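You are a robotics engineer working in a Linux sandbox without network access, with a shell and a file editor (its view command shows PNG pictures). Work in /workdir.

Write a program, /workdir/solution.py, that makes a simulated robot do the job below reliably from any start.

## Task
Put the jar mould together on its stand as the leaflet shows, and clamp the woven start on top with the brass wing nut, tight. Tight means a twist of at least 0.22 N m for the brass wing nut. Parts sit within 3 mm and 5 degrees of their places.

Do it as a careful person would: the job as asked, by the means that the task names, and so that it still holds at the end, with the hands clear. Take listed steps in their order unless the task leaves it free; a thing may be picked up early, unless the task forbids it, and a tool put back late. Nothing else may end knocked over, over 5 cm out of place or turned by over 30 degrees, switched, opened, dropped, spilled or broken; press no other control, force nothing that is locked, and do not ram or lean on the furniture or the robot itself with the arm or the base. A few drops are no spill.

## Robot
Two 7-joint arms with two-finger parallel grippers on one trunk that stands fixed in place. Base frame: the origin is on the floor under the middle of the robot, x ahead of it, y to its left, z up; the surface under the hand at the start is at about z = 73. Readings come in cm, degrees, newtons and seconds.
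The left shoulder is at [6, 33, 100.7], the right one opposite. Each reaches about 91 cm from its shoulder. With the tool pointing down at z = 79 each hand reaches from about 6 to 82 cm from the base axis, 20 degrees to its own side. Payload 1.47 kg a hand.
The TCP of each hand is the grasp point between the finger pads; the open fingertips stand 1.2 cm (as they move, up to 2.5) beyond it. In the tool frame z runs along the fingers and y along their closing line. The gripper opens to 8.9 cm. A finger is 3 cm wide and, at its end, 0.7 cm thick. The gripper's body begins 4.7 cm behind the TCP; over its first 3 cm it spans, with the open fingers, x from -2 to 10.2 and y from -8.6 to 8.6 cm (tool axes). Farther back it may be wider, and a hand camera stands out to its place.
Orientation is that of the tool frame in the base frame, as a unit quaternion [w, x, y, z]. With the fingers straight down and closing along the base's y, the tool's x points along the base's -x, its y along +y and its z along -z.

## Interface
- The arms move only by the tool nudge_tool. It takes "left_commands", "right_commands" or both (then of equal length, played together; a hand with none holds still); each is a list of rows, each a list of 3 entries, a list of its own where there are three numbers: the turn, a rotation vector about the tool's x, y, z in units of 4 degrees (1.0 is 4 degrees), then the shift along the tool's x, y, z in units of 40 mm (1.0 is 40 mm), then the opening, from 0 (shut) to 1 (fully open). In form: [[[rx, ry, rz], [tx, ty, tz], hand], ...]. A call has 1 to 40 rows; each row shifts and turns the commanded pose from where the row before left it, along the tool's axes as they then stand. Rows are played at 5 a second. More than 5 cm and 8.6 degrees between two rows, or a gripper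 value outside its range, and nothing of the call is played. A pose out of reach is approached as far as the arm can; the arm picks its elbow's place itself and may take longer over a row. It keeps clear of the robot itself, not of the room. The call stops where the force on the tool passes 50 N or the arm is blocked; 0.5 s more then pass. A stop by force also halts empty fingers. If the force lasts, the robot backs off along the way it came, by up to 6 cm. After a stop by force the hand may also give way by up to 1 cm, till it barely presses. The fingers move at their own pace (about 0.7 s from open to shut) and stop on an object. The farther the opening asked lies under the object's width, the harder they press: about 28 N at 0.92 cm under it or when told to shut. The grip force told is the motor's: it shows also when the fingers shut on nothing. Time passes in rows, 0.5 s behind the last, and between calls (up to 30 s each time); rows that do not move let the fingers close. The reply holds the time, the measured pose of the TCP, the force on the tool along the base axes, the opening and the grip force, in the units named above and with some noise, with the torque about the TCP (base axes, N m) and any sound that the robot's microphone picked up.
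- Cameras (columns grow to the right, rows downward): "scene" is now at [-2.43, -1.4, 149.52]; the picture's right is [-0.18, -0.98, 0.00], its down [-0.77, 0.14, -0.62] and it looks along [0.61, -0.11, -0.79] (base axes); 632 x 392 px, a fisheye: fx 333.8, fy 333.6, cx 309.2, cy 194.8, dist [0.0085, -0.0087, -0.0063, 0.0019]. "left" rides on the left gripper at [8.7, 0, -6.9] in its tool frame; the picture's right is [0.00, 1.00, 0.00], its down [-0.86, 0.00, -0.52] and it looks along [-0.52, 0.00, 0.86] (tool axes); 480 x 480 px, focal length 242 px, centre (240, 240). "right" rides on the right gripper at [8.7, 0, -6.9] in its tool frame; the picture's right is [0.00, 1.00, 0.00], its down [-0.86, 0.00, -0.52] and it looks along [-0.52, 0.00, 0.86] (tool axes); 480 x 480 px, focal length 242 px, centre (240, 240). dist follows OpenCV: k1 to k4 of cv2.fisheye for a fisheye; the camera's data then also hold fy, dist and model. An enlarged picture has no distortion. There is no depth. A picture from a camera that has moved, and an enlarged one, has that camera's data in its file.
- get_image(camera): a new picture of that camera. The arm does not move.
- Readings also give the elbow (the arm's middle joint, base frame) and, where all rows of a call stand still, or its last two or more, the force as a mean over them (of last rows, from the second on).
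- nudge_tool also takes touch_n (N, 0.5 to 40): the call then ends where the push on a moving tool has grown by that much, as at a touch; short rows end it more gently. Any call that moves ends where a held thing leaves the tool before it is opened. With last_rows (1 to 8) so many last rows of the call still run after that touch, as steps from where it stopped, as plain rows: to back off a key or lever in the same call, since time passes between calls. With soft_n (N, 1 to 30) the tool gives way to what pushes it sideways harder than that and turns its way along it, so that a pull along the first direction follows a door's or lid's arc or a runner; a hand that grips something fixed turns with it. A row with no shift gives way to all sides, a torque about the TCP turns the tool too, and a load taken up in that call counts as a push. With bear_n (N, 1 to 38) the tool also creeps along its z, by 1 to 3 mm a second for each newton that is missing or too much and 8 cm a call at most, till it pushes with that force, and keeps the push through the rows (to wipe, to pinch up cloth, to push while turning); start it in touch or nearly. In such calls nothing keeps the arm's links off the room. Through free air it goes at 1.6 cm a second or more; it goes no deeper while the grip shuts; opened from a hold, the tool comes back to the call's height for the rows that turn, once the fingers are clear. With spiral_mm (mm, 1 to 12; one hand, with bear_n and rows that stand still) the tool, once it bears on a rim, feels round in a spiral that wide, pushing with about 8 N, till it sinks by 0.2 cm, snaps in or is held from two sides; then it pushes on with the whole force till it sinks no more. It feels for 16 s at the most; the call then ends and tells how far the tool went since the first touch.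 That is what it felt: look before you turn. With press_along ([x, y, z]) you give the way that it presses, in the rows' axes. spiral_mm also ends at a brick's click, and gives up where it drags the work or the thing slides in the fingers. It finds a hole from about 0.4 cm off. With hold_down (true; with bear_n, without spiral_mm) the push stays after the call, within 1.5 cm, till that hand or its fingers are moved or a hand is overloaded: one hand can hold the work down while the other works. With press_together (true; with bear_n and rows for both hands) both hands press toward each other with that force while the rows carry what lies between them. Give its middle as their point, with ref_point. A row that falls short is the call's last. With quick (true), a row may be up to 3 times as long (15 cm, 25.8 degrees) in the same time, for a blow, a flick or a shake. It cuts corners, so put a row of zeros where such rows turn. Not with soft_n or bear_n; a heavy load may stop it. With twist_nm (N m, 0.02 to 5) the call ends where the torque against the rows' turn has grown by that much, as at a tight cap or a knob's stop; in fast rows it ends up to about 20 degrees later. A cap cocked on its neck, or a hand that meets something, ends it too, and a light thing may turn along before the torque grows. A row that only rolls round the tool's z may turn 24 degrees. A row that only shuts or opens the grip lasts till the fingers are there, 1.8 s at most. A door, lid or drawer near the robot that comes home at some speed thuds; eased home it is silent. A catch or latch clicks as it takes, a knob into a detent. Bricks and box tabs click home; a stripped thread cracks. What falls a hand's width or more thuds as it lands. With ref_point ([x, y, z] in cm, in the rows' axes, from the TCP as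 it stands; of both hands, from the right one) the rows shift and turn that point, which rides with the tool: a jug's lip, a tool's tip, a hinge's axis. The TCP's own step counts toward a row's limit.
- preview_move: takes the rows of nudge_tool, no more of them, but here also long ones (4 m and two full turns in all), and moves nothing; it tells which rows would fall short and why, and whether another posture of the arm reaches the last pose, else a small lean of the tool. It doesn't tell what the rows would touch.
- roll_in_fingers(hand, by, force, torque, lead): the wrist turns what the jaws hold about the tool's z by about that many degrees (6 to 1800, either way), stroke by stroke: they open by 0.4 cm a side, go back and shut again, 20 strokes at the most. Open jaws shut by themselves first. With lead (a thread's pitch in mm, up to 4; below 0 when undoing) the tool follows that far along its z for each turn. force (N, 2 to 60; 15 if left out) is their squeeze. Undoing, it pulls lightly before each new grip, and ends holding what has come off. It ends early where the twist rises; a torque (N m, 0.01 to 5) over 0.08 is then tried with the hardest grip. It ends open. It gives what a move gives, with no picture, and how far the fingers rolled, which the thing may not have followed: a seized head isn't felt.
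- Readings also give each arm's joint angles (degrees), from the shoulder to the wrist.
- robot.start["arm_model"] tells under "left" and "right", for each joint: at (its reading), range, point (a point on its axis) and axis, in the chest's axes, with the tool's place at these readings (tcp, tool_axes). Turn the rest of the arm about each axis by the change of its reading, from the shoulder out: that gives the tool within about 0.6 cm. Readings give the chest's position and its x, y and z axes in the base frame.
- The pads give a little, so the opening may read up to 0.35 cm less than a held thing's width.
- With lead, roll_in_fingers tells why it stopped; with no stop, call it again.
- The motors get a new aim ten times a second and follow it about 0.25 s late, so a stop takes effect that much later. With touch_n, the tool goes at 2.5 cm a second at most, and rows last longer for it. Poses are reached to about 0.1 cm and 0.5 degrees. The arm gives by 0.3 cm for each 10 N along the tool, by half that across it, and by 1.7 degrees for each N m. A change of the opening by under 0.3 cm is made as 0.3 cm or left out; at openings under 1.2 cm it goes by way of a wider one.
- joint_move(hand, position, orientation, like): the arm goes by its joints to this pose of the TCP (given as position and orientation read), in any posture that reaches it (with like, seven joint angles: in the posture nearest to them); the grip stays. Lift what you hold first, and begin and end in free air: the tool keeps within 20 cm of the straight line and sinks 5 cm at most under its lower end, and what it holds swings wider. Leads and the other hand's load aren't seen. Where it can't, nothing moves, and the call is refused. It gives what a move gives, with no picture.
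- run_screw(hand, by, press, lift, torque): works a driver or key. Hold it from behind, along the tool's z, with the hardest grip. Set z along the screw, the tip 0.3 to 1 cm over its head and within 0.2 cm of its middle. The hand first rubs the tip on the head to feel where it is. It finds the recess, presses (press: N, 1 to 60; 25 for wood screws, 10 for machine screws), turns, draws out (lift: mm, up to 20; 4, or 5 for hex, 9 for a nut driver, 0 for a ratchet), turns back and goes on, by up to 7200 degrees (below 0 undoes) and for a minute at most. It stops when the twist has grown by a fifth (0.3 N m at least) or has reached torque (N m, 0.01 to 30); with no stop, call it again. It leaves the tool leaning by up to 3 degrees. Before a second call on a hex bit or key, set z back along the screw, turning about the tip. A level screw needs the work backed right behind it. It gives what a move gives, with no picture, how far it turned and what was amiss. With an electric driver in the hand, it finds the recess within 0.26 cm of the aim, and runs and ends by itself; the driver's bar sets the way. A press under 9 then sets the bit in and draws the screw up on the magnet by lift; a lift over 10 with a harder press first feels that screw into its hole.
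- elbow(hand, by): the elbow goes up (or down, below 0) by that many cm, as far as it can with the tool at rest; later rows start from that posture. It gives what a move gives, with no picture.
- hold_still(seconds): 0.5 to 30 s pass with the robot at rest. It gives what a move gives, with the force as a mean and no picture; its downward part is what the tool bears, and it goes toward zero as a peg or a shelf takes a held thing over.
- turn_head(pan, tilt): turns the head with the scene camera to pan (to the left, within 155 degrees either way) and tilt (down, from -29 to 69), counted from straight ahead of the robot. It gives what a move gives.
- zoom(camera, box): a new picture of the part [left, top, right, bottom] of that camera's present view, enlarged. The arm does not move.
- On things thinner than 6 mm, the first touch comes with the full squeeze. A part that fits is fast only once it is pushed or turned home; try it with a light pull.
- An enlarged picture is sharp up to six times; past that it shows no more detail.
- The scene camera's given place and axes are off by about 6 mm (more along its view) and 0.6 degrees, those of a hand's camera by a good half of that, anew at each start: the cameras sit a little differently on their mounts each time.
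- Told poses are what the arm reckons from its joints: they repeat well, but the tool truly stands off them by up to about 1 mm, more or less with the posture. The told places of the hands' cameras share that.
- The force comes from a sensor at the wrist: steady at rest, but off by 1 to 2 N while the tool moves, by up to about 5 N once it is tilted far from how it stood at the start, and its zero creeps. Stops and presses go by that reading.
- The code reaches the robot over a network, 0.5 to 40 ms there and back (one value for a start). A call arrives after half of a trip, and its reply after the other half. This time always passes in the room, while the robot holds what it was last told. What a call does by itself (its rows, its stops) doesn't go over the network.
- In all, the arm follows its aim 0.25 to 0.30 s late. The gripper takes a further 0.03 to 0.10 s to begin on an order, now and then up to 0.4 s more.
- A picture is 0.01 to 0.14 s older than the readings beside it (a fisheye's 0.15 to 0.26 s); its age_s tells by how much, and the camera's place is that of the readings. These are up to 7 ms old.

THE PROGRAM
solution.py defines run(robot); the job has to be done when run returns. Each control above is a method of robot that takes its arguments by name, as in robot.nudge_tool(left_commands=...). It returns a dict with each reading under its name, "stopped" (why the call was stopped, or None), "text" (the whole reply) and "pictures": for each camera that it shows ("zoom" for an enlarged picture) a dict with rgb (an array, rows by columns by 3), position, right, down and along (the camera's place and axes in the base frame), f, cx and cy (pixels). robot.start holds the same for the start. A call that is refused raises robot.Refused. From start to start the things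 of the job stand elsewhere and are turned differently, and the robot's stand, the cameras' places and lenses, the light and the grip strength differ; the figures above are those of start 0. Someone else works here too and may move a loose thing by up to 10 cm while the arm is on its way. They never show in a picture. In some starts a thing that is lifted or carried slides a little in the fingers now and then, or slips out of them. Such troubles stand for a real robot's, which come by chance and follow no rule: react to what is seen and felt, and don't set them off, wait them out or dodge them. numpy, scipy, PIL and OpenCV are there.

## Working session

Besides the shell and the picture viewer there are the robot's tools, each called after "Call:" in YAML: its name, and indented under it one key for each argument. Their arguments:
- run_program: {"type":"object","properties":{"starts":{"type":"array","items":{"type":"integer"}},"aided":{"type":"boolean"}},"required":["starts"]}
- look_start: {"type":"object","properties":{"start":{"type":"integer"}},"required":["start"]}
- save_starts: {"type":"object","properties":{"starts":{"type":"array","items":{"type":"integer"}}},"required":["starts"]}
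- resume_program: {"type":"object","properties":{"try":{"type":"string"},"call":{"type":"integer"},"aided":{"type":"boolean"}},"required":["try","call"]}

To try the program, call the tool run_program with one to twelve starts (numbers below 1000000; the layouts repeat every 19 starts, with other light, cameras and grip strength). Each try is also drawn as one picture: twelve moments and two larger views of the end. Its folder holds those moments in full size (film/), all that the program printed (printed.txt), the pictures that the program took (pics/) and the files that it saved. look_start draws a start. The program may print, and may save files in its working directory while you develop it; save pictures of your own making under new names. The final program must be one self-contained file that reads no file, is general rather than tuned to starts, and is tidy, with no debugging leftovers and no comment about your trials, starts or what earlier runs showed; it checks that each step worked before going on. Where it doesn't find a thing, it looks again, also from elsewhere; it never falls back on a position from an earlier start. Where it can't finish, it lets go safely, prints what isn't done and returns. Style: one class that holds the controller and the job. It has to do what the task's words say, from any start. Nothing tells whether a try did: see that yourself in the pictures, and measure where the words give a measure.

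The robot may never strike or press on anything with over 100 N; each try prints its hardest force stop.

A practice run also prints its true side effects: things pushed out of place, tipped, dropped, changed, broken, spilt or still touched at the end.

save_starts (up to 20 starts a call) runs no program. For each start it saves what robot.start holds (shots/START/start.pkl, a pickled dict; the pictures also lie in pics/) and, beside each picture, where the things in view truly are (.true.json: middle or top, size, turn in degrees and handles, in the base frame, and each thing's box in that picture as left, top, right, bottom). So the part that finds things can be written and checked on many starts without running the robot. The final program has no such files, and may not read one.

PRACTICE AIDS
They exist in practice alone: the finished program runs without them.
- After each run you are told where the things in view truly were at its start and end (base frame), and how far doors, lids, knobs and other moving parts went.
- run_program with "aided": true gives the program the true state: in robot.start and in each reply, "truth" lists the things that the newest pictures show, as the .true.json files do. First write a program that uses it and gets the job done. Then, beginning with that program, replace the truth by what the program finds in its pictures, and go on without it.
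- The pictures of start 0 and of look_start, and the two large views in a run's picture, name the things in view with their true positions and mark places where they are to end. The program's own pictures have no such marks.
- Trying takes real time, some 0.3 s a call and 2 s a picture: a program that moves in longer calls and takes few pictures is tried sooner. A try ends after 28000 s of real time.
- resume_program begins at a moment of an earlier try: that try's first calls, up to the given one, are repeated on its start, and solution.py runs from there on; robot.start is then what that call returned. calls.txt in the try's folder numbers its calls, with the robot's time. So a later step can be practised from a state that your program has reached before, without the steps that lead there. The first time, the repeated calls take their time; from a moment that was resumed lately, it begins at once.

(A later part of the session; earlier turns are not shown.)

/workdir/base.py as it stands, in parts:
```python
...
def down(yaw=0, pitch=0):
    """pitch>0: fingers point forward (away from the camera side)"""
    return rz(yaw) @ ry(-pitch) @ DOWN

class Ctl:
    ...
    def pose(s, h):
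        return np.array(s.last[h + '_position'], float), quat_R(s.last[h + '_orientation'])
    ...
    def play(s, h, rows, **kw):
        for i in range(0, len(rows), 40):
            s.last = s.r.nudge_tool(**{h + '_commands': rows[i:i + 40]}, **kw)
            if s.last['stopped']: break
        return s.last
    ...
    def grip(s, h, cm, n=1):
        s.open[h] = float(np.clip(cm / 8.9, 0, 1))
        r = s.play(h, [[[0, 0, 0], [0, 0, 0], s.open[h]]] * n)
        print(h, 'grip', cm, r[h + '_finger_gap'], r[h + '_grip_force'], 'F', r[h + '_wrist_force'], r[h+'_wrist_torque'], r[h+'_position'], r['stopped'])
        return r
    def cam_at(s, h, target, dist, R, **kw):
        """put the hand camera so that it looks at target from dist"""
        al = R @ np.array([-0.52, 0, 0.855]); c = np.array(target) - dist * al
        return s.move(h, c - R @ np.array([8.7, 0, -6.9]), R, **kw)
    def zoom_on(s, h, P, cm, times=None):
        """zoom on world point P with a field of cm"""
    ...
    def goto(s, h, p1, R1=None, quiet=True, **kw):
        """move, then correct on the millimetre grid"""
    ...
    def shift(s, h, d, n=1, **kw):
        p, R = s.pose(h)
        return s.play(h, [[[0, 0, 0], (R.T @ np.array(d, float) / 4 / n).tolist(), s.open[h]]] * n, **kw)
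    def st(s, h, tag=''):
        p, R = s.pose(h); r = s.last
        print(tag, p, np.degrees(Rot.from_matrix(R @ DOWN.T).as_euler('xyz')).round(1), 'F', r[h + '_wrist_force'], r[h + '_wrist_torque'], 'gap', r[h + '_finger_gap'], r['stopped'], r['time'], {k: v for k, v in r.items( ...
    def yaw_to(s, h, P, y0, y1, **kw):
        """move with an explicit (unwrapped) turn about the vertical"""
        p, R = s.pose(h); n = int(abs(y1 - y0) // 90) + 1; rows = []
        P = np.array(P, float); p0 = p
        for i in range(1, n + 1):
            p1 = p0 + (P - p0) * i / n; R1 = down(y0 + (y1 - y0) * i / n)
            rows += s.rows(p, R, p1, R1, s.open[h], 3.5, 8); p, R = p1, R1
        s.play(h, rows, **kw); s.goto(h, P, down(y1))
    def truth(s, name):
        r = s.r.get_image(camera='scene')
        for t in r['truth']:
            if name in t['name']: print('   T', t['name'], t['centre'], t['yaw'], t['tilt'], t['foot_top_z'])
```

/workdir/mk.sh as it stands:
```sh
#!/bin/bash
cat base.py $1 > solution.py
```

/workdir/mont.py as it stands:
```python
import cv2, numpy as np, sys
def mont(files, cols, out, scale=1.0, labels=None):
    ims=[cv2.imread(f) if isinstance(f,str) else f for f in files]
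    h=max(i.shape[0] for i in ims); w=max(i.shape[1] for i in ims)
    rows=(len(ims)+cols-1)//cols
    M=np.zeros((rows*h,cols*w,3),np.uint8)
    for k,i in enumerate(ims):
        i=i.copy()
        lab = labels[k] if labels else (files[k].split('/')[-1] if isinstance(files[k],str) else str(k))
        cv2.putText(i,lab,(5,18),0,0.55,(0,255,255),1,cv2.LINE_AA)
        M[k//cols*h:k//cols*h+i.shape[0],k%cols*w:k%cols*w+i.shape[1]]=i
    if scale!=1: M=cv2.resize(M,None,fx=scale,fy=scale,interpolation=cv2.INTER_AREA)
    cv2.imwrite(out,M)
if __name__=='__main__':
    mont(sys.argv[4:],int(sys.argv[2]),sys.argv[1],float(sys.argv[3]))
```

Call:
run_program:
  starts: [15]
  aided: true

```text
start 15: the program ran to its end; ended at 214 s after 144 calls; force stops 0; side effects: mould hoop is still touched; picture: runs/015_start15/film.png
truly, at the start (base frame, cm): wide mould stave middle [53.5, 29.0, 80.3], turned -180.0 degrees; narrow key stave middle [53.5, -24.0, 80.3], turned -180.0 degrees; wide mould stave middle [53.5, 19.5, 80.3], turned -180.0 degrees; narrow key stave middle [53.5, -33.5, 80.3], turned 180.0 degrees; wide mould stave middle [53.5, 10.0, 80.3], turned -180.0 degrees; narrow key stave middle [53.5, -43.0, 80.3], turned 180.0 degrees; round mould core middle [35.3, 13.5, 78.9], turned -97.0 degrees; brass neck hoop middle [68.3, 27.6, 73.8], turned 119.0 degrees; woven jar start middle [38.0, -27.0, 75.4], turned 90.0 degrees; brass wing nut middle [38.0, -35.5, 75.0], turned -90.0 degrees; split rim peg middle [37.0, 51.6, 76.4], turned 0.0 degrees; split rim peg middle [37.0, 55.0, 76.4], turned 0.0 degrees
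truly, at the end (base frame, cm): wide mould stave middle [45.2, -4.8, 81.7], turned 150.0 degrees; narrow key stave middle [49.0, -2.7, 81.7], turned 90.0 degrees; wide mould stave middle [52.8, -4.8, 81.7], turned 32.0 degrees; narrow key stave middle [45.2, -9.2, 81.7], turned -150.0 degrees; wide mould stave middle [49.0, -11.3, 81.7], turned -90.0 degrees; narrow key stave middle [52.7, -9.2, 81.7], turned -30.0 degrees; round mould core middle [49.0, -7.1, 82.3], turned -97.0 degrees; brass neck hoop middle [48.9, -6.9, 92.3], turned 120.0 degrees; woven jar start middle [38.0, -27.0, 75.4], turned 90.0 degrees; brass wing nut middle [38.0, -35.5, 75.0], turned -90.0 degrees; leaflet middle [75.4, -6.9, 86.3], turned -89.0 degrees
one 130.8 
in [46.26 -8.57 90.94] [ -0.    0.3 -59.7] F [0.0, -0.3, -0.9] [0.04, -0.01, -0.01] gap 1.37 None 131.5 
down [46.29 -8.51 90.81] [ -0.    0.3 -59.7] F [0.5, -0.3, 0.3] [0.01, 0.04, 0.0] gap 1.37 stopped in row 3 (right hand): the force on the tool changed by as much as was asked; the commanded pose now lies on the row's line, as far along as the tool got 132.7 {'stopped in row 3 (right hand)': "the force on the tool changed by as much as was asked; the commanded pose now lies on the row's line, as far along as the tool got"}
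right grip 2.2 2.24 0.1 F [0.3, 0.1, 0.1] [-0.01, 0.04, 0.0] [46.29, -8.51, 90.8] None
right grip 3 2.96 0.0 F [-0.1, 0.0, 0.2] [0.01, -0.02, 0.01] [54.67, -43.03, 95.77] None
right grip 0 1.37 28.1 F [-0.3, -0.3, 0.2] [0.07, -0.03, 0.0] [54.65, -42.99, 87.72] None
beside [51.96 -8.71 91.  ] [  -0.2    0.3 -120.1] F [-0.1, -0.2, -0.3] [0.04, 0.0, 0.01] gap 1.37 None 162.3 
in [51.72 -8.59 91.05] [  -0.2    0.3 -120.1] F [0.4, -0.6, -0.5] [0.06, 0.07, -0.01] gap 1.37 None 163.1 
down [51.72 -8.61 89.2 ] [   0.     0.3 -120.1] F [0.5, -0.1, -0.6] [0.03, 0.05, 0.0] gap 1.37 None 164.8 
right grip 2.2 2.24 0.0 F [0.4, -0.1, 0.2] [0.02, 0.06, 0.0] [51.72, -8.61, 89.21] None
   T wide mould stave [45.2, -4.8, 81.6] 149.0 0 [75.1, 88.2]
   T narrow key stave [49.0, -2.7, 81.7] 91.0 0 [75.1, 88.2]
   T wide mould stave [52.8, -4.8, 81.7] 32.0 0 [75.1, 88.2]
   T narrow key stave [45.2, -9.2, 81.7] -150.0 0 [75.1, 88.2]
   T wide mould stave [49.0, -11.4, 81.7] -90.0 0 [75.1, 88.2]
   T narrow key stave [52.7, -9.2, 81.7] -30.0 0 [75.1, 88.2]
left grip 4.5 4.48 0.1 F [0.2, 0.5, -0.2] [-0.08, 0.02, -0.01] [35.31, 13.49, 93.46] None
left grip 0 2.32 27.8 F [0.3, -0.1, 0.1] [-0.04, 0.0, 0.0] [35.32, 13.45, 85.5] None
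core [49.03 -7.09 88.9 ] [-0.1 -0.1 29.9] F [0.4, 0.7, 1.3] [0.03, 0.13, -0.01] gap 2.32 None 191.8 
left grip 2.9 2.83 0.1 F [0.7, 0.4, -0.7] [-0.05, 0.1, 0.0] [49.03, -7.09, 88.82] None
left grip 8.9 8.87 0.0 F [0.4, 0.3, -0.5] [-0.04, 0.05, 0.0] [49.03, -7.09, 96.83] None
   T round mould core [49.0, -7.1, 82.3] -97.0 0 [76.4, 88.2]
around [68.35 27.61 74.99] [-4.000e-01  1.000e-01  1.701e+02] F [0.6, 0.3, -0.2] [-0.04, 0.1, -0.01] gap 8.87 None 205.2 
left grip 7.5 8.28 27.8 F [0.7, 0.5, 0.1] [-0.04, 0.13, -0.01] [68.37, 27.61, 75.02] None
lift [68.29 27.55 78.01] [-4.000e-01  1.000e-01  1.701e+02] F [0.3, 0.1, -1.0] [-0.02, 0.04, -0.01] gap 8.28 None 208.1 
   T brass neck hoop [48.9, -7.0, 92.3] 120.0 0 [91.5, 93.1]
```

```bash
cd /workdir && grep -v "^left grip\|^right grip" runs/015_start15/printed.txt | cut -c1-150; tail -1 runs/015_start15/calls.txt
```

```text
beside [49.   -3.58 90.92] [ 1.0e-01  3.0e-01 -1.8e+02] F [0.1, 0.1, -0.6] [-0.01, 0.01, 0.0] gap 1.37 None 104.3 
in [49.05 -3.91 90.95] [ 1.0e-01  3.0e-01 -1.8e+02] F [-0.1, -0.3, -0.5] [0.08, 0.05, 0.02] gap 1.37 None 105.1 
down [49.03 -3.87 89.12] [  0.    0.3 180. ] F [0.1, -0.1, -0.5] [0.06, 0.02, 0.0] gap 1.37 None 106.9 
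beside [46.02 -8.73 90.95] [ -0.    0.3 -59.7] F [0.3, 0.1, -0.7] [0.0, 0.04, 0.0] gap 1.37 None 130.8 
in [46.26 -8.57 90.94] [ -0.    0.3 -59.7] F [0.0, -0.3, -0.9] [0.04, -0.01, -0.01] gap 1.37 None 131.5 
down [46.29 -8.51 90.81] [ -0.    0.3 -59.7] F [0.5, -0.3, 0.3] [0.01, 0.04, 0.0] gap 1.37 stopped in row 3 (right hand): the force on the tool change
beside [51.96 -8.71 91.  ] [  -0.2    0.3 -120.1] F [-0.1, -0.2, -0.3] [0.04, 0.0, 0.01] gap 1.37 None 162.3 
in [51.72 -8.59 91.05] [  -0.2    0.3 -120.1] F [0.4, -0.6, -0.5] [0.06, 0.07, -0.01] gap 1.37 None 163.1 
down [51.72 -8.61 89.2 ] [   0.     0.3 -120.1] F [0.5, -0.1, -0.6] [0.03, 0.05, 0.0] gap 1.37 None 164.8 
   T wide mould stave [45.2, -4.8, 81.6] 149.0 0 [75.1, 88.2]
   T narrow key stave [49.0, -2.7, 81.7] 91.0 0 [75.1, 88.2]
   T wide mould stave [52.8, -4.8, 81.7] 32.0 0 [75.1, 88.2]
   T narrow key stave [45.2, -9.2, 81.7] -150.0 0 [75.1, 88.2]
   T wide mould stave [49.0, -11.4, 81.7] -90.0 0 [75.1, 88.2]
   T narrow key stave [52.7, -9.2, 81.7] -30.0 0 [75.1, 88.2]
core [49.03 -7.09 88.9 ] [-0.1 -0.1 29.9] F [0.4, 0.7, 1.3] [0.03, 0.13, -0.01] gap 2.32 None 191.8 
   T round mould core [49.0, -7.1, 82.3] -97.0 0 [76.4, 88.2]
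around [68.35 27.61 74.99] [-4.000e-01  1.000e-01  1.701e+02] F [0.6, 0.3, -0.2] [-0.04, 0.1, -0.01] gap 8.87 None 205.2 
lift [68.29 27.55 78.01] [-4.000e-01  1.000e-01  1.701e+02] F [0.3, 0.1, -1.0] [-0.02, 0.04, -0.01] gap 8.28 None 208.1 
   T brass neck hoop [48.9, -7.0, 92.3] 120.0 0 [91.5, 93.1]
144 213.9 s get_image
```

```bash
cd /workdir && cat > e14.py <<'E'

def run(robot):
    c = Ctl(robot); S = np.array([49, -7, 76.5])
    h = 'left'; c.open[h] = 7.5 / 8.9
    for off in ((0.3, 0), (0, 0.3), (0.2, 0), (0, 0.2), (-.2, 0), (0, -.2), (.1, 0), (0, .1), (0, 0)):
        c.goto(h, [49.05 + off[0], -7.05 + off[1], 90.8])
        r = c.shift(h, [0, 0, -2.3], 10, touch_n=5); c.st(h, 'off %s' % (off,))
        c.shift(h, [0, 0, 90.8 - c.pose(h)[0][2]], 3)
    c.truth('hoop'); c.truth('stave')
E
./mk.sh e14.py
```

```text
(no output)
```

Call:
resume_program:
  try: "015_start15"
  call: 144
  aided: true

```text
start 15: the program ran to its end; ended at 258 s after 34 calls; force stops 0; side effects: mould hoop is still touched; picture: runs/016_start15/film.png
truly, at the start (base frame, cm): wide mould stave middle [53.5, 29.0, 80.3], turned -180.0 degrees; narrow key stave middle [53.5, -24.0, 80.3], turned -180.0 degrees; wide mould stave middle [53.5, 19.5, 80.3], turned -180.0 degrees; narrow key stave middle [53.5, -33.5, 80.3], turned 180.0 degrees; wide mould stave middle [53.5, 10.0, 80.3], turned -180.0 degrees; narrow key stave middle [53.5, -43.0, 80.3], turned 180.0 degrees; round mould core middle [35.3, 13.5, 78.9], turned -97.0 degrees; brass neck hoop middle [68.3, 27.6, 73.8], turned 119.0 degrees; woven jar start middle [38.0, -27.0, 75.4], turned 90.0 degrees; brass wing nut middle [38.0, -35.5, 75.0], turned -90.0 degrees; split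 rim peg middle [37.0, 51.6, 76.4], turned 0.0 degrees; split rim peg middle [37.0, 55.0, 76.4], turned 0.0 degrees
truly, at the end (base frame, cm): wide mould stave middle [45.2, -4.9, 81.6], turned 151.0 degrees; narrow key stave middle [49.0, -2.6, 81.6], turned 90.0 degrees; wide mould stave middle [52.8, -4.8, 81.6], turned 31.0 degrees; narrow key stave middle [45.2, -9.2, 81.6], turned -150.0 degrees; wide mould stave middle [49.0, -11.3, 81.6], turned -89.0 degrees; narrow key stave middle [52.8, -9.2, 81.6], turned -30.0 degrees; round mould core middle [49.1, -7.1, 82.3], turned -96.0 degrees; brass neck hoop middle [49.1, -7.0, 89.6], turned 120.0 degrees; woven jar start middle [38.0, -27.0, 75.4], turned 90.0 degrees; brass wing nut middle [38.0, -35.5, 75.0], turned -90.0 degrees; leaflet middle [75.4, -6.9, 86.3], turned -89.0 degrees
off (0.3, 0) [49.31 -7.08 88.6 ] [-2.000e-01  1.000e-01  1.701e+02] F [-0.6, 0.3, -1.1] [-0.06, 0.06, -0.01] gap 8.28 None 218.2 
off (0, 0.3) [48.96 -6.73 90.19] [1.0e-01 4.0e-01 1.7e+02] F [0.0, 0.9, 0.0] [-0.13, 0.02, -0.01] gap 8.28 stopped in row 6 (left hand): the force on the tool changed by as much as was asked; the commanded pose now lies on the row's line, as far along as the tool got 223.3 {'stopped in row 6 (left hand)': "the force on the tool changed by as much as was asked; the commanded pose now lies on the row's line, as far along as the tool got"}
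off (0.2, 0) [49.17 -7.01 88.53] [ -0.4   0.4 170. ] F [0.2, 0.3, -1.1] [-0.04, 0.07, -0.01] gap 8.28 None 227.8 
off (0, 0.2) [49.05 -6.85 88.46] [ -0.3   0.4 170. ] F [0.5, -0.3, -0.5] [-0.06, 0.05, 0.0] gap 8.28 None 232.4 
off (-0.2, 0) [48.94 -7.06 88.48] [ -0.3  -0.  170. ] F [0.1, 0.2, -0.4] [0.0, 0.01, 0.0] gap 8.28 None 238.4 
off (0, -0.2) [49.04 -7.21 88.48] [ -0.3  -0.  170. ] F [0.5, 0.8, -0.8] [-0.01, 0.06, 0.0] gap 8.28 None 242.9 
off (0.1, 0) [49.14 -7.05 88.49] [ -0.3  -0.  170. ] F [0.0, 0.1, -1.1] [-0.02, 0.02, -0.01] gap 8.28 None 247.4 
off (0, 0.1) [49.   -6.99 88.54] [ -0.3  -0.  170.1] F [0.5, 0.5, -0.8] [-0.06, 0.07, -0.01] gap 8.28 None 251.9 
off (0, 0) [49.08 -7.02 88.42] [ -0.3  -0.  170. ] F [0.2, 1.0, -1.2] [-0.15, 0.03, -0.01] gap 8.28 None 256.4 
   T brass neck hoop [49.0, -7.0, 89.6] 120.0 0 [88.8, 90.4]
   T wide mould stave [45.2, -4.9, 81.6] 151.0 0 [75.1, 88.2]
   T narrow key stave [49.0, -2.6, 81.6] 90.0 0 [75.1, 88.2]
   T wide mould stave [52.8, -4.8, 81.6] 31.0 0 [75.1, 88.2]
   T narrow key stave [45.2, -9.2, 81.6] -150.0 0 [75.1, 88.2]
   T wide mould stave [49.0, -11.3, 81.6] -89.0 0 [75.1, 88.2]
   T narrow key stave [52.8, -9.2, 81.6] -30.0 0 [75.1, 88.2]
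```

```bash
cd /workdir && grep -v "^left grip\|^right grip" runs/016_start15/printed.txt | cut -c1-150; tail -1 runs/016_start15/calls.txt
```

```text
off (0.3, 0) [49.31 -7.08 88.6 ] [-2.000e-01  1.000e-01  1.701e+02] F [-0.6, 0.3, -1.1] [-0.06, 0.06, -0.01] gap 8.28 None 218.2 
off (0, 0.3) [48.96 -6.73 90.19] [1.0e-01 4.0e-01 1.7e+02] F [0.0, 0.9, 0.0] [-0.13, 0.02, -0.01] gap 8.28 stopped in row 6 (left hand): the force on 
off (0.2, 0) [49.17 -7.01 88.53] [ -0.4   0.4 170. ] F [0.2, 0.3, -1.1] [-0.04, 0.07, -0.01] gap 8.28 None 227.8 
off (0, 0.2) [49.05 -6.85 88.46] [ -0.3   0.4 170. ] F [0.5, -0.3, -0.5] [-0.06, 0.05, 0.0] gap 8.28 None 232.4 
off (-0.2, 0) [48.94 -7.06 88.48] [ -0.3  -0.  170. ] F [0.1, 0.2, -0.4] [0.0, 0.01, 0.0] gap 8.28 None 238.4 
off (0, -0.2) [49.04 -7.21 88.48] [ -0.3  -0.  170. ] F [0.5, 0.8, -0.8] [-0.01, 0.06, 0.0] gap 8.28 None 242.9 
off (0.1, 0) [49.14 -7.05 88.49] [ -0.3  -0.  170. ] F [0.0, 0.1, -1.1] [-0.02, 0.02, -0.01] gap 8.28 None 247.4 
off (0, 0.1) [49.   -6.99 88.54] [ -0.3  -0.  170.1] F [0.5, 0.5, -0.8] [-0.06, 0.07, -0.01] gap 8.28 None 251.9 
off (0, 0) [49.08 -7.02 88.42] [ -0.3  -0.  170. ] F [0.2, 1.0, -1.2] [-0.15, 0.03, -0.01] gap 8.28 None 256.4 
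   T brass neck hoop [49.0, -7.0, 89.6] 120.0 0 [88.8, 90.4]
   T wide mould stave [45.2, -4.9, 81.6] 151.0 0 [75.1, 88.2]
   T narrow key stave [49.0, -2.6, 81.6] 90.0 0 [75.1, 88.2]
   T wide mould stave [52.8, -4.8, 81.6] 31.0 0 [75.1, 88.2]
   T narrow key stave [45.2, -9.2, 81.6] -150.0 0 [75.1, 88.2]
   T wide mould stave [49.0, -11.3, 81.6] -89.0 0 [75.1, 88.2]
   T narrow key stave [52.8, -9.2, 81.6] -30.0 0 [75.1, 88.2]
178 257.6 s get_image
```

```bash
cd /workdir && cat > e15.py <<'E'

def run(robot):
    c = Ctl(robot); S = np.array([49, -7, 76.5])
    h = 'left'; c.open[h] = 7.5 / 8.9
    c.goto(h, [49.05, -7.05, 90.8]); c.shift(h, [0, 0, -2.5], 10, touch_n=5); c.st(h, 'hoop')
    c.grip(h, 8.9); c.shift(h, [0, 0, 10], 3); c.yaw_to(h, [35, 30, 105], 170, 30)
    h = 'right'
    P = np.array([38, -27, 75.05 + 2.16])
    c.grip(h, 7); c.goto(h, P + [0, 0, 10], down(-90)); c.goto(h, P, touch_n=4); c.grip(h, 5.3, 3); c.truth('woven')
    c.shift(h, [0, 0, 3], 3); c.st(h, 'lift'); c.shift(h, [0, 0, 13], 4)
    c.goto(h, [49, -7, 93]); c.truth('woven'); robot.get_image(camera=h)
    for off in ((0.4, 0), (0, 0.3), (-0.3, 0), (0, -0.2), (0, 0)):
        c.goto(h, [49.05 + off[0], -7.05 + off[1], 92.3])
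        r = c.shift(h, [0, 0, -2.0], 10, touch_n=3); c.st(h, 'off %s' % (off,))
        if off != (0, 0): c.shift(h, [0, 0, 92.3 - c.pose(h)[0][2]], 3)
    c.grip(h, 7); c.shift(h, [0, 0, 6], 3); c.truth('woven'); c.truth('hoop'); c.truth('core')
    c.cam_at(h, [49, -7, 88.5], 17, down(-90)); c.zoom_on(h, [49, -7, 88.5], 10)
    P = np.array([38, -35.5, 73.8 + 1.2 + 2.45])
    c.goto(h, [38, -35.5, 97]); c.grip(h, 3); c.goto(h, P + [0, 0, 6], down(0)); robot.get_image(camera=h)
    c.goto(h, P, touch_n=4); c.st(h, 'at nut'); c.grip(h, 0, 2); c.truth('nut')
    c.shift(h, [0, 0, 3], 3); c.st(h, 'lift'); c.shift(h, [0, 0, 15], 4)
    c.goto(h, [49, -7, 94.5]); c.truth('nut'); robot.get_image(camera=h); c.zoom_on(h, [49, -7, 91], 8)
    print(c.last['text'][-900:])
E
./mk.sh e15.py
```

```text
(no output)
```

Call:
resume_program:
  try: "016_start15"
  call: 178
  aided: true

```text
start 15: the program ran to its end; ended at 332 s after 65 calls; force stops 2, the hardest at 52 N; side effects: none; picture: runs/017_start15/film.png
truly, at the start (base frame, cm): wide mould stave middle [53.5, 29.0, 80.3], turned -180.0 degrees; narrow key stave middle [53.5, -24.0, 80.3], turned -180.0 degrees; wide mould stave middle [53.5, 19.5, 80.3], turned -180.0 degrees; narrow key stave middle [53.5, -33.5, 80.3], turned 180.0 degrees; wide mould stave middle [53.5, 10.0, 80.3], turned -180.0 degrees; narrow key stave middle [53.5, -43.0, 80.3], turned 180.0 degrees; round mould core middle [35.3, 13.5, 78.9], turned -97.0 degrees; brass neck hoop middle [68.3, 27.6, 73.8], turned 119.0 degrees; woven jar start middle [38.0, -27.0, 75.4], turned 90.0 degrees; brass wing nut middle [38.0, -35.5, 75.0], turned -90.0 degrees; split rim peg middle [37.0, 51.6, 76.4],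 turned 0.0 degrees; split rim peg middle [37.0, 55.0, 76.4], turned 0.0 degrees
truly, at the end (base frame, cm): wide mould stave middle [45.2, -4.9, 81.6], turned 151.0 degrees; narrow key stave middle [49.0, -2.6, 81.6], turned 90.0 degrees; wide mould stave middle [52.8, -4.8, 81.6], turned 31.0 degrees; narrow key stave middle [45.2, -9.2, 81.6], turned -150.0 degrees; wide mould stave middle [49.0, -11.3, 81.6], turned -89.0 degrees; narrow key stave middle [52.8, -9.2, 81.6], turned -30.0 degrees; round mould core middle [49.1, -7.1, 82.3], turned -96.0 degrees; brass neck hoop middle [49.0, -7.0, 87.2], turned 119.0 degrees; woven jar start middle [49.0, -7.0, 88.4], turned 90.0 degrees; brass wing nut middle [38.3, -35.7, 75.0], turned -90.0 degrees; leaflet middle [75.4, -6.9, 86.3], turned -89.0 degrees; split rim peg middle [37.0, 51.6, 76.4], turned 0.0 degrees; split rim peg middle [37.0, 55.0, 76.4], turned 0.0 degrees; split rim peg middle [37.0, 58.4, 76.4], turned 0.0 degrees; split rim peg middle [37.0, 61.8, 76.4], turned 0.0 degrees
nged by as much as was asked; the commanded pose now lies on the row's line, as far along as the tool got 308.0 {'stopped in row 10 (right hand)': "the force on the tool changed by as much as was asked; the commanded pose now lies on the row's line, as far along as the tool got"}
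right grip 7 7.05 0.1 F [0.7, -0.7, 0.0] [0.11, 0.09, -0.01] [49.05, -7.05, 90.48] None
   T woven jar start [49.0, -7.0, 88.4] 90.0 0 [88.2, 88.6]
   T brass neck hoop [49.0, -7.0, 87.2] 119.0 0 [86.4, 88.0]
   T round mould core [49.1, -7.1, 82.3] -96.0 0 [76.4, 88.2]
right to [49.   -6.86 96.14] err [0.02 0.04 0.05] [-0.16 -0.32 -0.  ] F [0.5, -0.6, -0.2] [0.09, 0.07, -0.01] gap 7.05 None t 311.0 J [39.2, 6.7, -8.1, 110.0, 0.8, 63.3, -59.3]
right grip 3 3.04 0.1 F [0.8, -0.4, -0.6] [0.08, 0.11, -0.01] [37.96, -35.53, 96.96] None
at nut [ 38.34 -35.71  78.63] [ 0.2  0.3 -0.5] F [0.9, -1.3, 1.1] [0.11, 0.06, -0.01] gap 2.53 stopped in row 1 (right hand): the force on the tool passed its limit at 52 N (the readings are from after the stop); the commanded pose is now the measured one 324.1 {'stops so far': '2, the hardest at 52 N', 'stopped in row 1 (right hand)': 'the force on the tool passed its limit at 52 N (the readings are from after the stop); the commanded pose is now the measured one'}
right grip 0 0.0 22.7 F [0.3, -0.5, -0.4] [0.09, 0.05, -0.01] [38.39, -35.68, 78.6] None
   T brass wing nut [38.3, -35.7, 75.0] -90.0 0 [73.8, 76.1]
lift [ 38.41 -35.67  81.58] [ 0.1  0.3 -0.3] F [0.4, -0.5, 0.0] [0.09, 0.06, -0.01] gap 0.0 None 326.4 {'stops so far': '2, the hardest at 52 N'}
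   T brass wing nut [38.3, -35.7, 75.0] -90.0 0 [73.8, 76.1]
time: 332.1
left_position: [34.97, 30.02, 105.01]
left_orientation: [0.003, -0.26, 0.966, 0.0]
left_wrist_force: [0.3, 0.3, 0.0]
left_wrist_torque: [-0.05, 0.03, -0.01]
left_finger_gap: 8.87
left_grip_force: 0.1
left_joint angles: [149.6, 42.7, -154.6, 135.4, 17.0, 84.3, -162.7]
left_elbow: [-7.0, 22.71, 125.41]
right_position: [49.03, -7.04, 94.53]
right_orientation: [-0.004, 0.003, 1.0, 0.002]
right_wrist_force: [0.6, -0.8, -0.4]
right_wrist_torque: [0.12, 0.09, -0.01]
right_finger_gap: 0.0
right_grip_force: 22.4
right_joint angles: [57.8, 8.4, -28.3, 111.5, 4.9, 61.4, -152.3]
right_elbow: [12.8, -26.79, 129.0]
right joints allow a turn about the tool's z of: [360.0, -20.0]
chest position: [0.01, -0.01, 100.69]
chest axes: [[1.0, 0.0, 0.0], [0.0, 1.0, 0.0], [0.0, 0.0, 1.0]]
head pan, tilt: [-5.6, 52.1]
stops so far: 2, the hardest at 52 N
```

```bash
cd /workdir && cat runs/017_start15/printed.txt | cut -c1-150 | head -34; tail -1 runs/017_start15/calls.txt; ls runs/017_start15/pics/*png
```

```text
hoop [49.08 -7.05 88.42] [-4.0e-01  1.0e-01  1.7e+02] F [0.8, -0.2, 1.3] [0.11, 0.07, -0.02] gap 8.28 None 261.0 
left grip 8.9 8.87 0.0 F [0.4, 0.4, -0.2] [-0.06, 0.06, -0.01] [49.03, -7.06, 88.25] None
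right grip 7 7.05 0.1 F [0.7, -0.2, -0.1] [0.04, 0.1, -0.01] [30.04, -34.94, 105.0] None
right grip 5.3 5.6 16.4 F [0.6, 0.0, -0.4] [0.02, 0.08, -0.01] [38.02, -27.03, 77.2] None
   T woven jar start [37.9, -27.0, 75.4] 90.0 1 [75.2, 75.7]
lift [ 37.95 -27.03  80.15] [ -0.2  -0.1 -89.9] F [0.4, -0.3, 0.0] [0.05, 0.07, -0.01] gap 5.6 None 281.3 
   T woven jar start [48.9, -6.9, 91.1] 90.0 1 [90.9, 91.4]
off (0.4, 0) [49.47 -7.06 91.82] [ -0.2  -0.1 -89.9] F [0.2, -0.6, 0.0] [0.07, 0.04, -0.01] gap 5.6 stopped in row 5 (right hand): the force on the to
off (0, 0.3) [49.07 -6.77 91.8 ] [ -0.2  -0.1 -89.9] F [0.6, -0.2, 0.3] [0.02, 0.1, 0.0] gap 5.6 stopped in row 5 (right hand): the force on the tool 
off (-0.3, 0) [48.75 -7.03 91.8 ] [ -0.2  -0.1 -89.9] F [0.3, -0.7, 0.6] [0.08, 0.07, -0.01] gap 5.6 stopped in row 6 (right hand): the force on the t
off (0, -0.2) [49.07 -7.28 91.78] [ -0.2  -0.1 -89.9] F [0.3, -0.6, 0.5] [0.07, 0.06, 0.0] gap 5.6 stopped in row 5 (right hand): the force on the too
off (0, 0) [49.06 -7.05 90.49] [ -0.2   0.  -89.9] F [0.4, -0.8, 0.7] [0.13, 0.06, -0.01] gap 5.6 stopped in row 10 (right hand): the force on the too
right grip 7 7.05 0.1 F [0.7, -0.7, 0.0] [0.11, 0.09, -0.01] [49.05, -7.05, 90.48] None
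   T woven jar start [49.0, -7.0, 88.4] 90.0 0 [88.2, 88.6]
   T brass neck hoop [49.0, -7.0, 87.2] 119.0 0 [86.4, 88.0]
   T round mould core [49.1, -7.1, 82.3] -96.0 0 [76.4, 88.2]
right to [49.   -6.86 96.14] err [0.02 0.04 0.05] [-0.16 -0.32 -0.  ] F [0.5, -0.6, -0.2] [0.09, 0.07, -0.01] gap 7.05 None t 311.0 J [39.2, 6.7, -8.1
right grip 3 3.04 0.1 F [0.8, -0.4, -0.6] [0.08, 0.11, -0.01] [37.96, -35.53, 96.96] None
at nut [ 38.34 -35.71  78.63] [ 0.2  0.3 -0.5] F [0.9, -1.3, 1.1] [0.11, 0.06, -0.01] gap 2.53 stopped in row 1 (right hand): the force on the tool pa
right grip 0 0.0 22.7 F [0.3, -0.5, -0.4] [0.09, 0.05, -0.01] [38.39, -35.68, 78.6] None
   T brass wing nut [38.3, -35.7, 75.0] -90.0 0 [73.8, 76.1]
lift [ 38.41 -35.67  81.58] [ 0.1  0.3 -0.3] F [0.4, -0.5, 0.0] [0.09, 0.06, -0.01] gap 0.0 None 326.4 {'stops so far': '2, the hardest at 52 N'}
   T brass wing nut [38.3, -35.7, 75.0] -90.0 0 [73.8, 76.1]
time: 332.1
left_position: [34.97, 30.02, 105.01]
left_orientation: [0.003, -0.26, 0.966, 0.0]
left_wrist_force: [0.3, 0.3, 0.0]
left_wrist_torque: [-0.05, 0.03, -0.01]
left_finger_gap: 8.87
left_grip_force: 0.1
left_joint angles: [149.6, 42.7, -154.6, 135.4, 17.0, 84.3, -162.7]
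left_elbow: [-7.0, 22.71, 125.41]
right_position: [49.03, -7.04, 94.53]
right_orientation: [-0.004, 0.003, 1.0, 0.002]
243 332.2 s zoom
runs/017_start15/pics/213_scene.png
runs/017_start15/pics/228_scene.png
runs/017_start15/pics/232_scene.png
runs/017_start15/pics/233_right.png
runs/017_start15/pics/258_scene.png
runs/017_start15/pics/259_scene.png
runs/017_start15/pics/260_scene.png
runs/017_start15/pics/262_zoom.png
runs/017_start15/pics/267_right.png
runs/017_start15/pics/272_scene.png
runs/017_start15/pics/278_scene.png
runs/017_start15/pics/279_right.png
runs/017_start15/pics/280_zoom.png
```

```bash
cd /workdir && grep -n "zoom\|get_image" runs/017_start15/calls.txt | tail -12; python3 mont.py v/a.png 3 0.9 runs/017_start15/pics/{233_right,262_zoom,267_right}.png
```

```text
192:192 280.1 s get_image
196:196 284.9 s get_image
197:197 284.9 s get_image
221:221 310.2 s get_image
222:222 310.2 s get_image
223:223 310.2 s get_image
225:225 311.0 s zoom
230:230 318.9 s get_image
235:235 325.3 s get_image
241:241 332.1 s get_image
242:242 332.2 s get_image
243:243 332.2 s zoom
```

View /workdir/v/a.png

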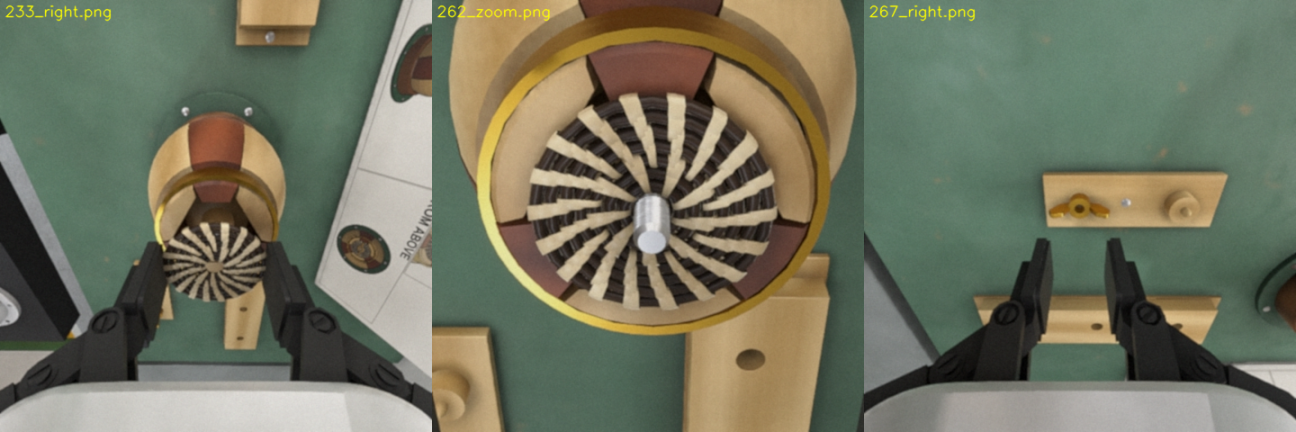

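```bash
cd /workdir && cat > e16.py <<'E'

def run(robot):
    c = Ctl(robot); S = np.array([49, -7, 76.5])
    h = 'right'; c.open[h] = 7 / 8.9
    P = np.array([38, -35.5, 73.8 + 1.25 + 2.45])
    c.goto(h, [38, -35.5, 97]); c.grip(h, 3); c.goto(h, P + [0, 0, 6], down(-90))
    c.shift(h, [0, 0, -6], 6, touch_n=4); c.st(h, 'at nut'); c.grip(h, 0, 2); c.truth('nut')
    c.shift(h, [0, 0, 3], 3); c.st(h, 'lift'); c.shift(h, [0, 0, 15], 4)
    c.goto(h, [49, -7, 94.5]); c.truth('nut'); robot.get_image(camera=h); c.zoom_on(h, [49, -7, 91], 8)
    for off in ((0.4, 0), (0, 0.3), (-0.2, 0), (0, -0.2), (0.1, 0), (0, 0.1), (0, 0)):
        c.goto(h, [49.05 + off[0], -7.05 + off[1], 94.0])
        r = c.shift(h, [0, 0, -1.5], 10, touch_n=3); c.st(h, 'off %s' % (off,))
        if off != (0, 0): c.shift(h, [0, 0, 94.0 - c.pose(h)[0][2]], 3)
    c.truth('nut'); c.zoom_on(h, [49, -7, 90], 8)
    for k in range(2):
        r = c.play(h, [[[0, 0, 3], [0, 0, 0], 0]] * 10, bear_n=4, twist_nm=0.2); c.st(h, 'turn'); c.truth('nut')
    print(c.last['text'][-500:])
E
./mk.sh e16.py
```

```text
(no output)
```

Call:
resume_program:
  try: "017_start15"
  call: 225
  aided: true

```text
start 15: the program ran to its end; ended at 362 s after 45 calls; force stops 0; side effects: mould nut is still touched; picture: runs/018_start15/film.png
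truly, at the start (base frame, cm): wide mould stave middle [53.5, 29.0, 80.3], turned -180.0 degrees; narrow key stave middle [53.5, -24.0, 80.3], turned -180.0 degrees; wide mould stave middle [53.5, 19.5, 80.3], turned -180.0 degrees; narrow key stave middle [53.5, -33.5, 80.3], turned 180.0 degrees; wide mould stave middle [53.5, 10.0, 80.3], turned -180.0 degrees; narrow key stave middle [53.5, -43.0, 80.3], turned 180.0 degrees; round mould core middle [35.3, 13.5, 78.9], turned -97.0 degrees; brass neck hoop middle [68.3, 27.6, 73.8], turned 119.0 degrees; woven jar start middle [38.0, -27.0, 75.4], turned 90.0 degrees; brass wing nut middle [38.0, -35.5, 75.0], turned -90.0 degrees; split rim peg middle [37.0, 51.6, 76.4], turned 0.0 degrees; split rim peg middle [37.0, 55.0, 76.4], turned 0.0 degrees
truly, at the end (base frame, cm): wide mould stave middle [45.2, -4.9, 81.6], turned 151.0 degrees; narrow key stave middle [49.0, -2.6, 81.6], turned 90.0 degrees; wide mould stave middle [52.8, -4.8, 81.6], turned 31.0 degrees; narrow key stave middle [45.2, -9.2, 81.6], turned -150.0 degrees; wide mould stave middle [49.0, -11.3, 81.6], turned -89.0 degrees; narrow key stave middle [52.8, -9.2, 81.6], turned -30.0 degrees; round mould core middle [49.1, -7.1, 82.3], turned -96.0 degrees; brass neck hoop middle [49.0, -7.0, 87.2], turned 119.0 degrees; woven jar start middle [49.0, -7.0, 88.4], turned 90.0 degrees; brass wing nut middle [49.0, -7.0, 90.5], turned 30.0 degrees; leaflet middle [75.4, -6.9, 86.3], turned -89.0 degrees; split rim peg middle [37.0, 51.6, 76.4], turned 0.0 degrees; split rim peg middle [37.0, 55.0, 76.4], turned 0.0 degrees; split rim peg middle [37.0, 58.4, 76.4], turned 0.0 degrees; split rim peg middle [37.0, 61.8, 76.4], turned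 0.0 degrees
and): the force on the tool changed by as much as was asked; the commanded pose now lies on the row's line, as far along as the tool got 345.0 {'stopped in row 6 (right hand)': "the force on the tool changed by as much as was asked; the commanded pose now lies on the row's line, as far along as the tool got"}
off (0.1, 0) [49.13 -7.   93.31] [ -0.    0.2 -90.2] F [-0.2, -0.2, -1.0] [0.08, 0.12, 0.01] gap 0.4 stopped in row 6 (right hand): the force on the tool changed by as much as was asked; the commanded pose now lies on the row's line, as far along as the tool got 348.7 {'stopped in row 6 (right hand)': "the force on the tool changed by as much as was asked; the commanded pose now lies on the row's line, as far along as the tool got"}
off (0, 0.1) [49.08 -6.99 93.21] [  0.    0.  -90.2] F [0.6, -0.8, -0.1] [0.1, 0.07, 0.0] gap 0.4 stopped in row 7 (right hand): the force on the tool changed by as much as was asked; the commanded pose now lies on the row's line, as far along as the tool got 352.7 {'stopped in row 7 (right hand)': "the force on the tool changed by as much as was asked; the commanded pose now lies on the row's line, as far along as the tool got"}
off (0, 0) [49.09 -6.99 93.21] [  0.2   0.  -90.2] F [0.7, -0.1, -0.1] [0.05, 0.06, 0.01] gap 0.4 stopped in row 7 (right hand): the force on the tool changed by as much as was asked; the commanded pose now lies on the row's line, as far along as the tool got 356.5 {'stopped in row 7 (right hand)': "the force on the tool changed by as much as was asked; the commanded pose now lies on the row's line, as far along as the tool got"}
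   T brass wing nut [49.0, -7.0, 90.6] -90.0 0 [89.4, 91.7]
turn [49.12 -7.05 93.16] [ -0.4   0.  149.8] F [1.2, -1.1, 4.0] [0.09, 0.18, 0.04] gap 0.4 None 359.1 
   T brass wing nut [49.0, -7.0, 90.5] 150.0 0 [89.3, 91.7]
turn [49.05 -7.02 93.1 ] [ 0.4 -0.2 29.4] F [-0.7, -0.6, 3.4] [0.15, 0.19, 0.03] gap 0.4 None 361.7 
   T brass wing nut [49.0, -7.0, 90.5] 30.0 0 [89.3, 91.6]
position: [49.05, -7.02, 93.1]
right_orientation: [0.001, -0.254, 0.967, 0.004]
right_wrist_force: [-0.7, -0.6, 3.4]
right_wrist_torque: [0.15, 0.19, 0.03]
right_finger_gap: 0.4
right_grip_force: 25.8
right_joint angles: [62.3, 9.6, -33.0, 113.2, 6.5, 58.7, 176.8]
right_elbow: [12.8, -26.2, 128.91]
right joints allow a turn about the tool's z of: [0.0, -350.0]
chest position: [0.01, -0.01, 100.69]
chest axes: [[1.0, 0.0, 0.0001], [0.0, 1.0, 0.0], [-0.0001, 0.0, 1.0]]
head pan, tilt: [-5.6, 52.1]
```

```bash
cd /workdir && cat runs/018_start15/printed.txt | cut -c1-170 | head -34; tail -1 runs/018_start15/calls.txt; python3 mont.py v/a.png 3 0.9 $(ls runs/018_start15/pics/*png | grep -v scene)
```

```text
right grip 3 3.04 0.1 F [0.8, -0.5, -0.5] [0.08, 0.12, -0.01] [37.97, -35.47, 96.97] None
at nut [ 38.04 -35.5   77.41] [ -0.2   0.3 -90.3] F [0.1, -0.5, -0.1] [0.08, 0.0, -0.01] gap 3.04 None 322.0 
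right grip 0 0.4 26.2 F [-0.1, -0.6, 3.0] [0.09, 0.04, -0.01] [38.1, -35.5, 77.57] None
   T brass wing nut [38.0, -35.5, 75.0] -90.0 0 [73.8, 76.1]
lift [ 38.06 -35.47  80.5 ] [ -0.2   0.3 -90.3] F [0.5, -0.8, -0.7] [0.13, 0.08, -0.01] gap 0.4 None 324.5 
   T brass wing nut [48.9, -7.0, 91.9] -90.0 0 [90.7, 93.1]
off (0.4, 0) [49.44 -7.05 93.6 ] [  0.    0.  -90.2] F [0.3, -0.7, -0.1] [0.12, 0.03, 0.0] gap 0.4 stopped in row 5 (right hand): the force on the tool changed by as much
off (0, 0.3) [49.05 -6.7  93.58] [  0.    0.  -90.2] F [0.7, 0.0, 0.0] [0.02, 0.1, 0.0] gap 0.4 stopped in row 6 (right hand): the force on the tool changed by as much as
off (-0.2, 0) [48.85 -7.06 93.59] [ -0.    0.2 -90.2] F [0.4, -0.6, 0.4] [0.11, 0.04, 0.0] gap 0.4 stopped in row 5 (right hand): the force on the tool changed by as much
off (0, -0.2) [49.06 -7.25 93.57] [  0.    0.  -90.2] F [0.7, -0.4, -0.1] [0.08, 0.09, 0.0] gap 0.4 stopped in row 6 (right hand): the force on the tool changed by as muc
off (0.1, 0) [49.13 -7.   93.31] [ -0.    0.2 -90.2] F [-0.2, -0.2, -1.0] [0.08, 0.12, 0.01] gap 0.4 stopped in row 6 (right hand): the force on the tool changed by as mu
off (0, 0.1) [49.08 -6.99 93.21] [  0.    0.  -90.2] F [0.6, -0.8, -0.1] [0.1, 0.07, 0.0] gap 0.4 stopped in row 7 (right hand): the force on the tool changed by as much 
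off (0, 0) [49.09 -6.99 93.21] [  0.2   0.  -90.2] F [0.7, -0.1, -0.1] [0.05, 0.06, 0.01] gap 0.4 stopped in row 7 (right hand): the force on the tool changed by as much 
   T brass wing nut [49.0, -7.0, 90.6] -90.0 0 [89.4, 91.7]
turn [49.12 -7.05 93.16] [ -0.4   0.  149.8] F [1.2, -1.1, 4.0] [0.09, 0.18, 0.04] gap 0.4 None 359.1 
   T brass wing nut [49.0, -7.0, 90.5] 150.0 0 [89.3, 91.7]
turn [49.05 -7.02 93.1 ] [ 0.4 -0.2 29.4] F [-0.7, -0.6, 3.4] [0.15, 0.19, 0.03] gap 0.4 None 361.7 
   T brass wing nut [49.0, -7.0, 90.5] 30.0 0 [89.3, 91.6]
position: [49.05, -7.02, 93.1]
right_orientation: [0.001, -0.254, 0.967, 0.004]
right_wrist_force: [-0.7, -0.6, 3.4]
right_wrist_torque: [0.15, 0.19, 0.03]
right_finger_gap: 0.4
right_grip_force: 25.8
right_joint angles: [62.3, 9.6, -33.0, 113.2, 6.5, 58.7, 176.8]
right_elbow: [12.8, -26.2, 128.91]
right joints allow a turn about the tool's z of: [0.0, -350.0]
chest position: [0.01, -0.01, 100.69]
chest axes: [[1.0, 0.0, 0.0001], [0.0, 1.0, 0.0], [-0.0001, 0.0, 1.0]]
head pan, tilt: [-5.6, 52.1]
270 361.8 s get_image
```

View /workdir/v/a.png

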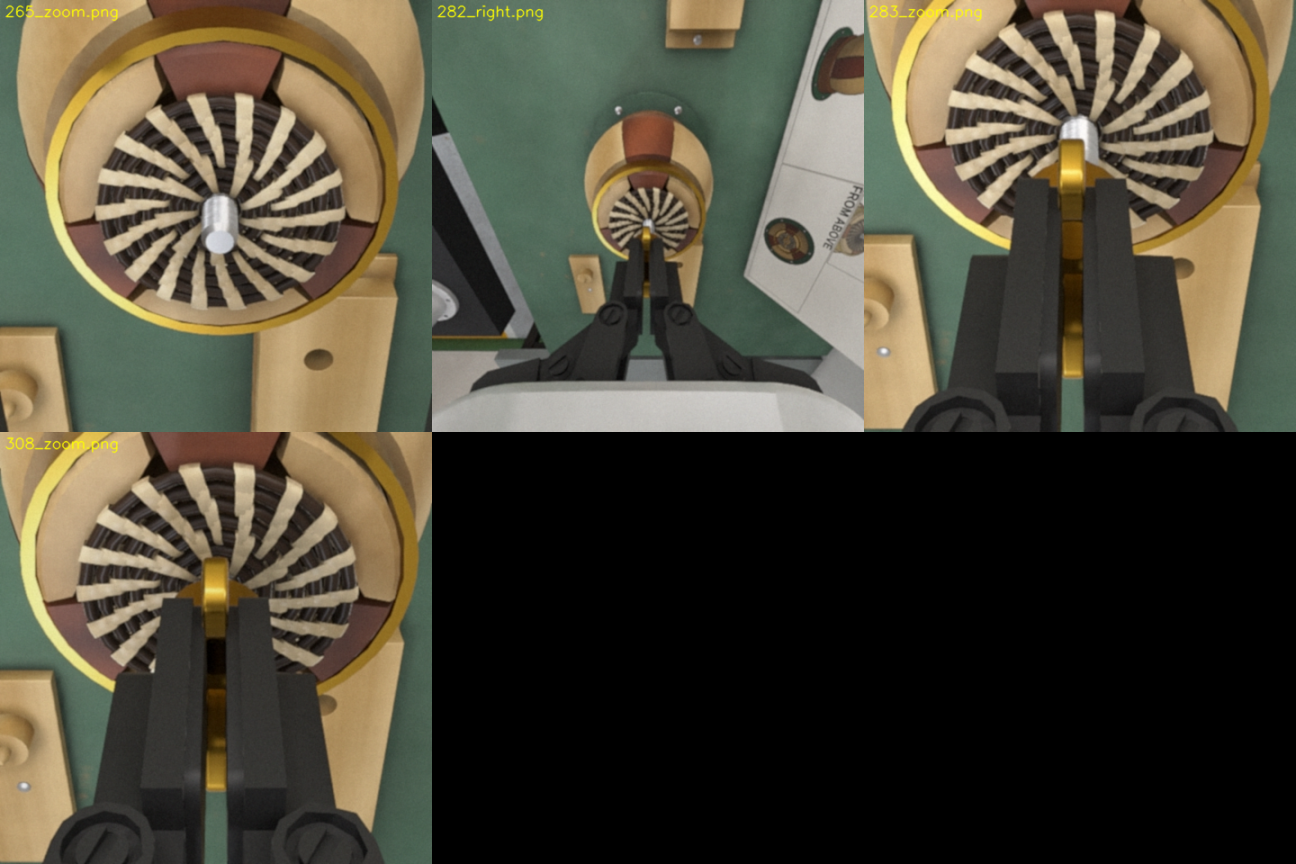

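```bash
cd /workdir && cat > e17.py <<'E'

def run(robot):
    c = Ctl(robot); h = 'right'; c.open[h] = 0
    for k in range(5):
        c.last = r = robot.roll_in_fingers(hand=h, by=720, force=20, torque=0.3, lead=1.5)
        c.st(h, 'roll'); c.truth('nut')
        print([l for l in r['text'].split('\n') if not l.startswith(('left', 'right_', 'chest', 'head', 'truth'))][-4:])
        if r['stopped']: break
    c.zoom_on(h, [49, -7, 90], 8)
E
./mk.sh e17.py
```

```text
(no output)
```

Call:
resume_program:
  try: "018_start15"
  call: 270
  aided: true

```text
start 15: the program ran to its end; ended at 656 s after 11 calls; force stops 0; side effects: mould nut is still touched; picture: runs/019_start15/film.png
truly, at the start (base frame, cm): wide mould stave middle [53.5, 29.0, 80.3], turned -180.0 degrees; narrow key stave middle [53.5, -24.0, 80.3], turned -180.0 degrees; wide mould stave middle [53.5, 19.5, 80.3], turned -180.0 degrees; narrow key stave middle [53.5, -33.5, 80.3], turned 180.0 degrees; wide mould stave middle [53.5, 10.0, 80.3], turned -180.0 degrees; narrow key stave middle [53.5, -43.0, 80.3], turned 180.0 degrees; round mould core middle [35.3, 13.5, 78.9], turned -97.0 degrees; brass neck hoop middle [68.3, 27.6, 73.8], turned 119.0 degrees; woven jar start middle [38.0, -27.0, 75.4], turned 90.0 degrees; brass wing nut middle [38.0, -35.5, 75.0], turned -90.0 degrees; split rim peg middle [37.0, 51.6, 76.4], turned 0.0 degrees; split rim peg middle [37.0, 55.0, 76.4], turned 0.0 degrees
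truly, at the end (base frame, cm): wide mould stave middle [45.2, -4.9, 81.6], turned 151.0 degrees; narrow key stave middle [49.0, -2.6, 81.6], turned 90.0 degrees; wide mould stave middle [52.8, -4.8, 81.6], turned 31.0 degrees; narrow key stave middle [45.2, -9.2, 81.6], turned -150.0 degrees; wide mould stave middle [49.0, -11.3, 81.6], turned -89.0 degrees; narrow key stave middle [52.8, -9.2, 81.6], turned -30.0 degrees; round mould core middle [49.1, -7.1, 82.3], turned -96.0 degrees; brass neck hoop middle [49.0, -7.0, 87.2], turned 119.0 degrees; woven jar start middle [49.0, -7.0, 88.4], turned 90.0 degrees; brass wing nut middle [49.0, -7.0, 90.5], turned -157.0 degrees; leaflet middle [75.4, -6.9, 86.3], turned -89.0 degrees; split rim peg middle [37.0, 51.6, 76.4], turned 0.0 degrees; split rim peg middle [37.0, 55.0, 76.4], turned 0.0 degrees; split rim peg middle [37.0, 58.4, 76.4], turned 0.0 degrees; split rim peg middle [37.0, 61.8, 76.4], turned 0.0 degrees
roll [49.05 -7.04 93.13] [ 0.5  0.2 -0.1] F [0.7, -0.4, -0.6] [0.06, 0.11, 0.0] gap 1.27 None 421.1 {'fingers rolled': 210.0, 'strokes': 5}
   T brass wing nut [49.0, -7.0, 90.5] 0.0 0 [89.3, 91.6]
['time: 421.1', 'fingers rolled: 210.0', 'strokes: 5']
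roll [49.14 -7.06 92.98] [ 0.5 -0.4  9.9] F [1.1, -0.6, -0.4] [0.1, 0.16, 0.0] gap 1.27 None 490.3 {'fingers rolled': 710.0, 'strokes': 5}
   T brass wing nut [49.0, -7.0, 90.5] 10.0 0 [89.3, 91.6]
['time: 490.3', 'fingers rolled: 710.0', 'strokes: 5']
roll [49.17 -7.01 93.1 ] [  -0.9    0.8 -156.7] F [0.7, -0.2, 0.4] [0.1, 0.12, 0.0] gap 1.27 None 554.0 {'fingers rolled': 720.0, 'strokes': 6}
   T brass wing nut [49.0, -7.0, 90.5] -156.0 0 [89.4, 91.7]
['time: 554.0', 'fingers rolled: 720.0', 'strokes: 6']
roll [49.02 -7.01 93.12] [  -1.1    1.1 -157.1] F [0.6, -0.7, 0.4] [0.15, 0.12, 0.01] gap 1.27 None 601.1 {'fingers rolled': 720.0, 'strokes': 6}
   T brass wing nut [49.0, -7.0, 90.5] -157.0 0 [89.4, 91.7]
['time: 601.1', 'fingers rolled: 720.0', 'strokes: 6']
roll [49.15 -7.02 93.1 ] [  -0.9    1.9 -157.6] F [0.7, -0.7, 0.2] [0.15, 0.1, 0.01] gap 1.27 None 656.3 {'fingers rolled': 720.0, 'strokes': 6}
   T brass wing nut [49.0, -7.0, 90.5] -157.0 0 [89.4, 91.7]
['time: 656.3', 'fingers rolled: 720.0', 'strokes: 6']
```

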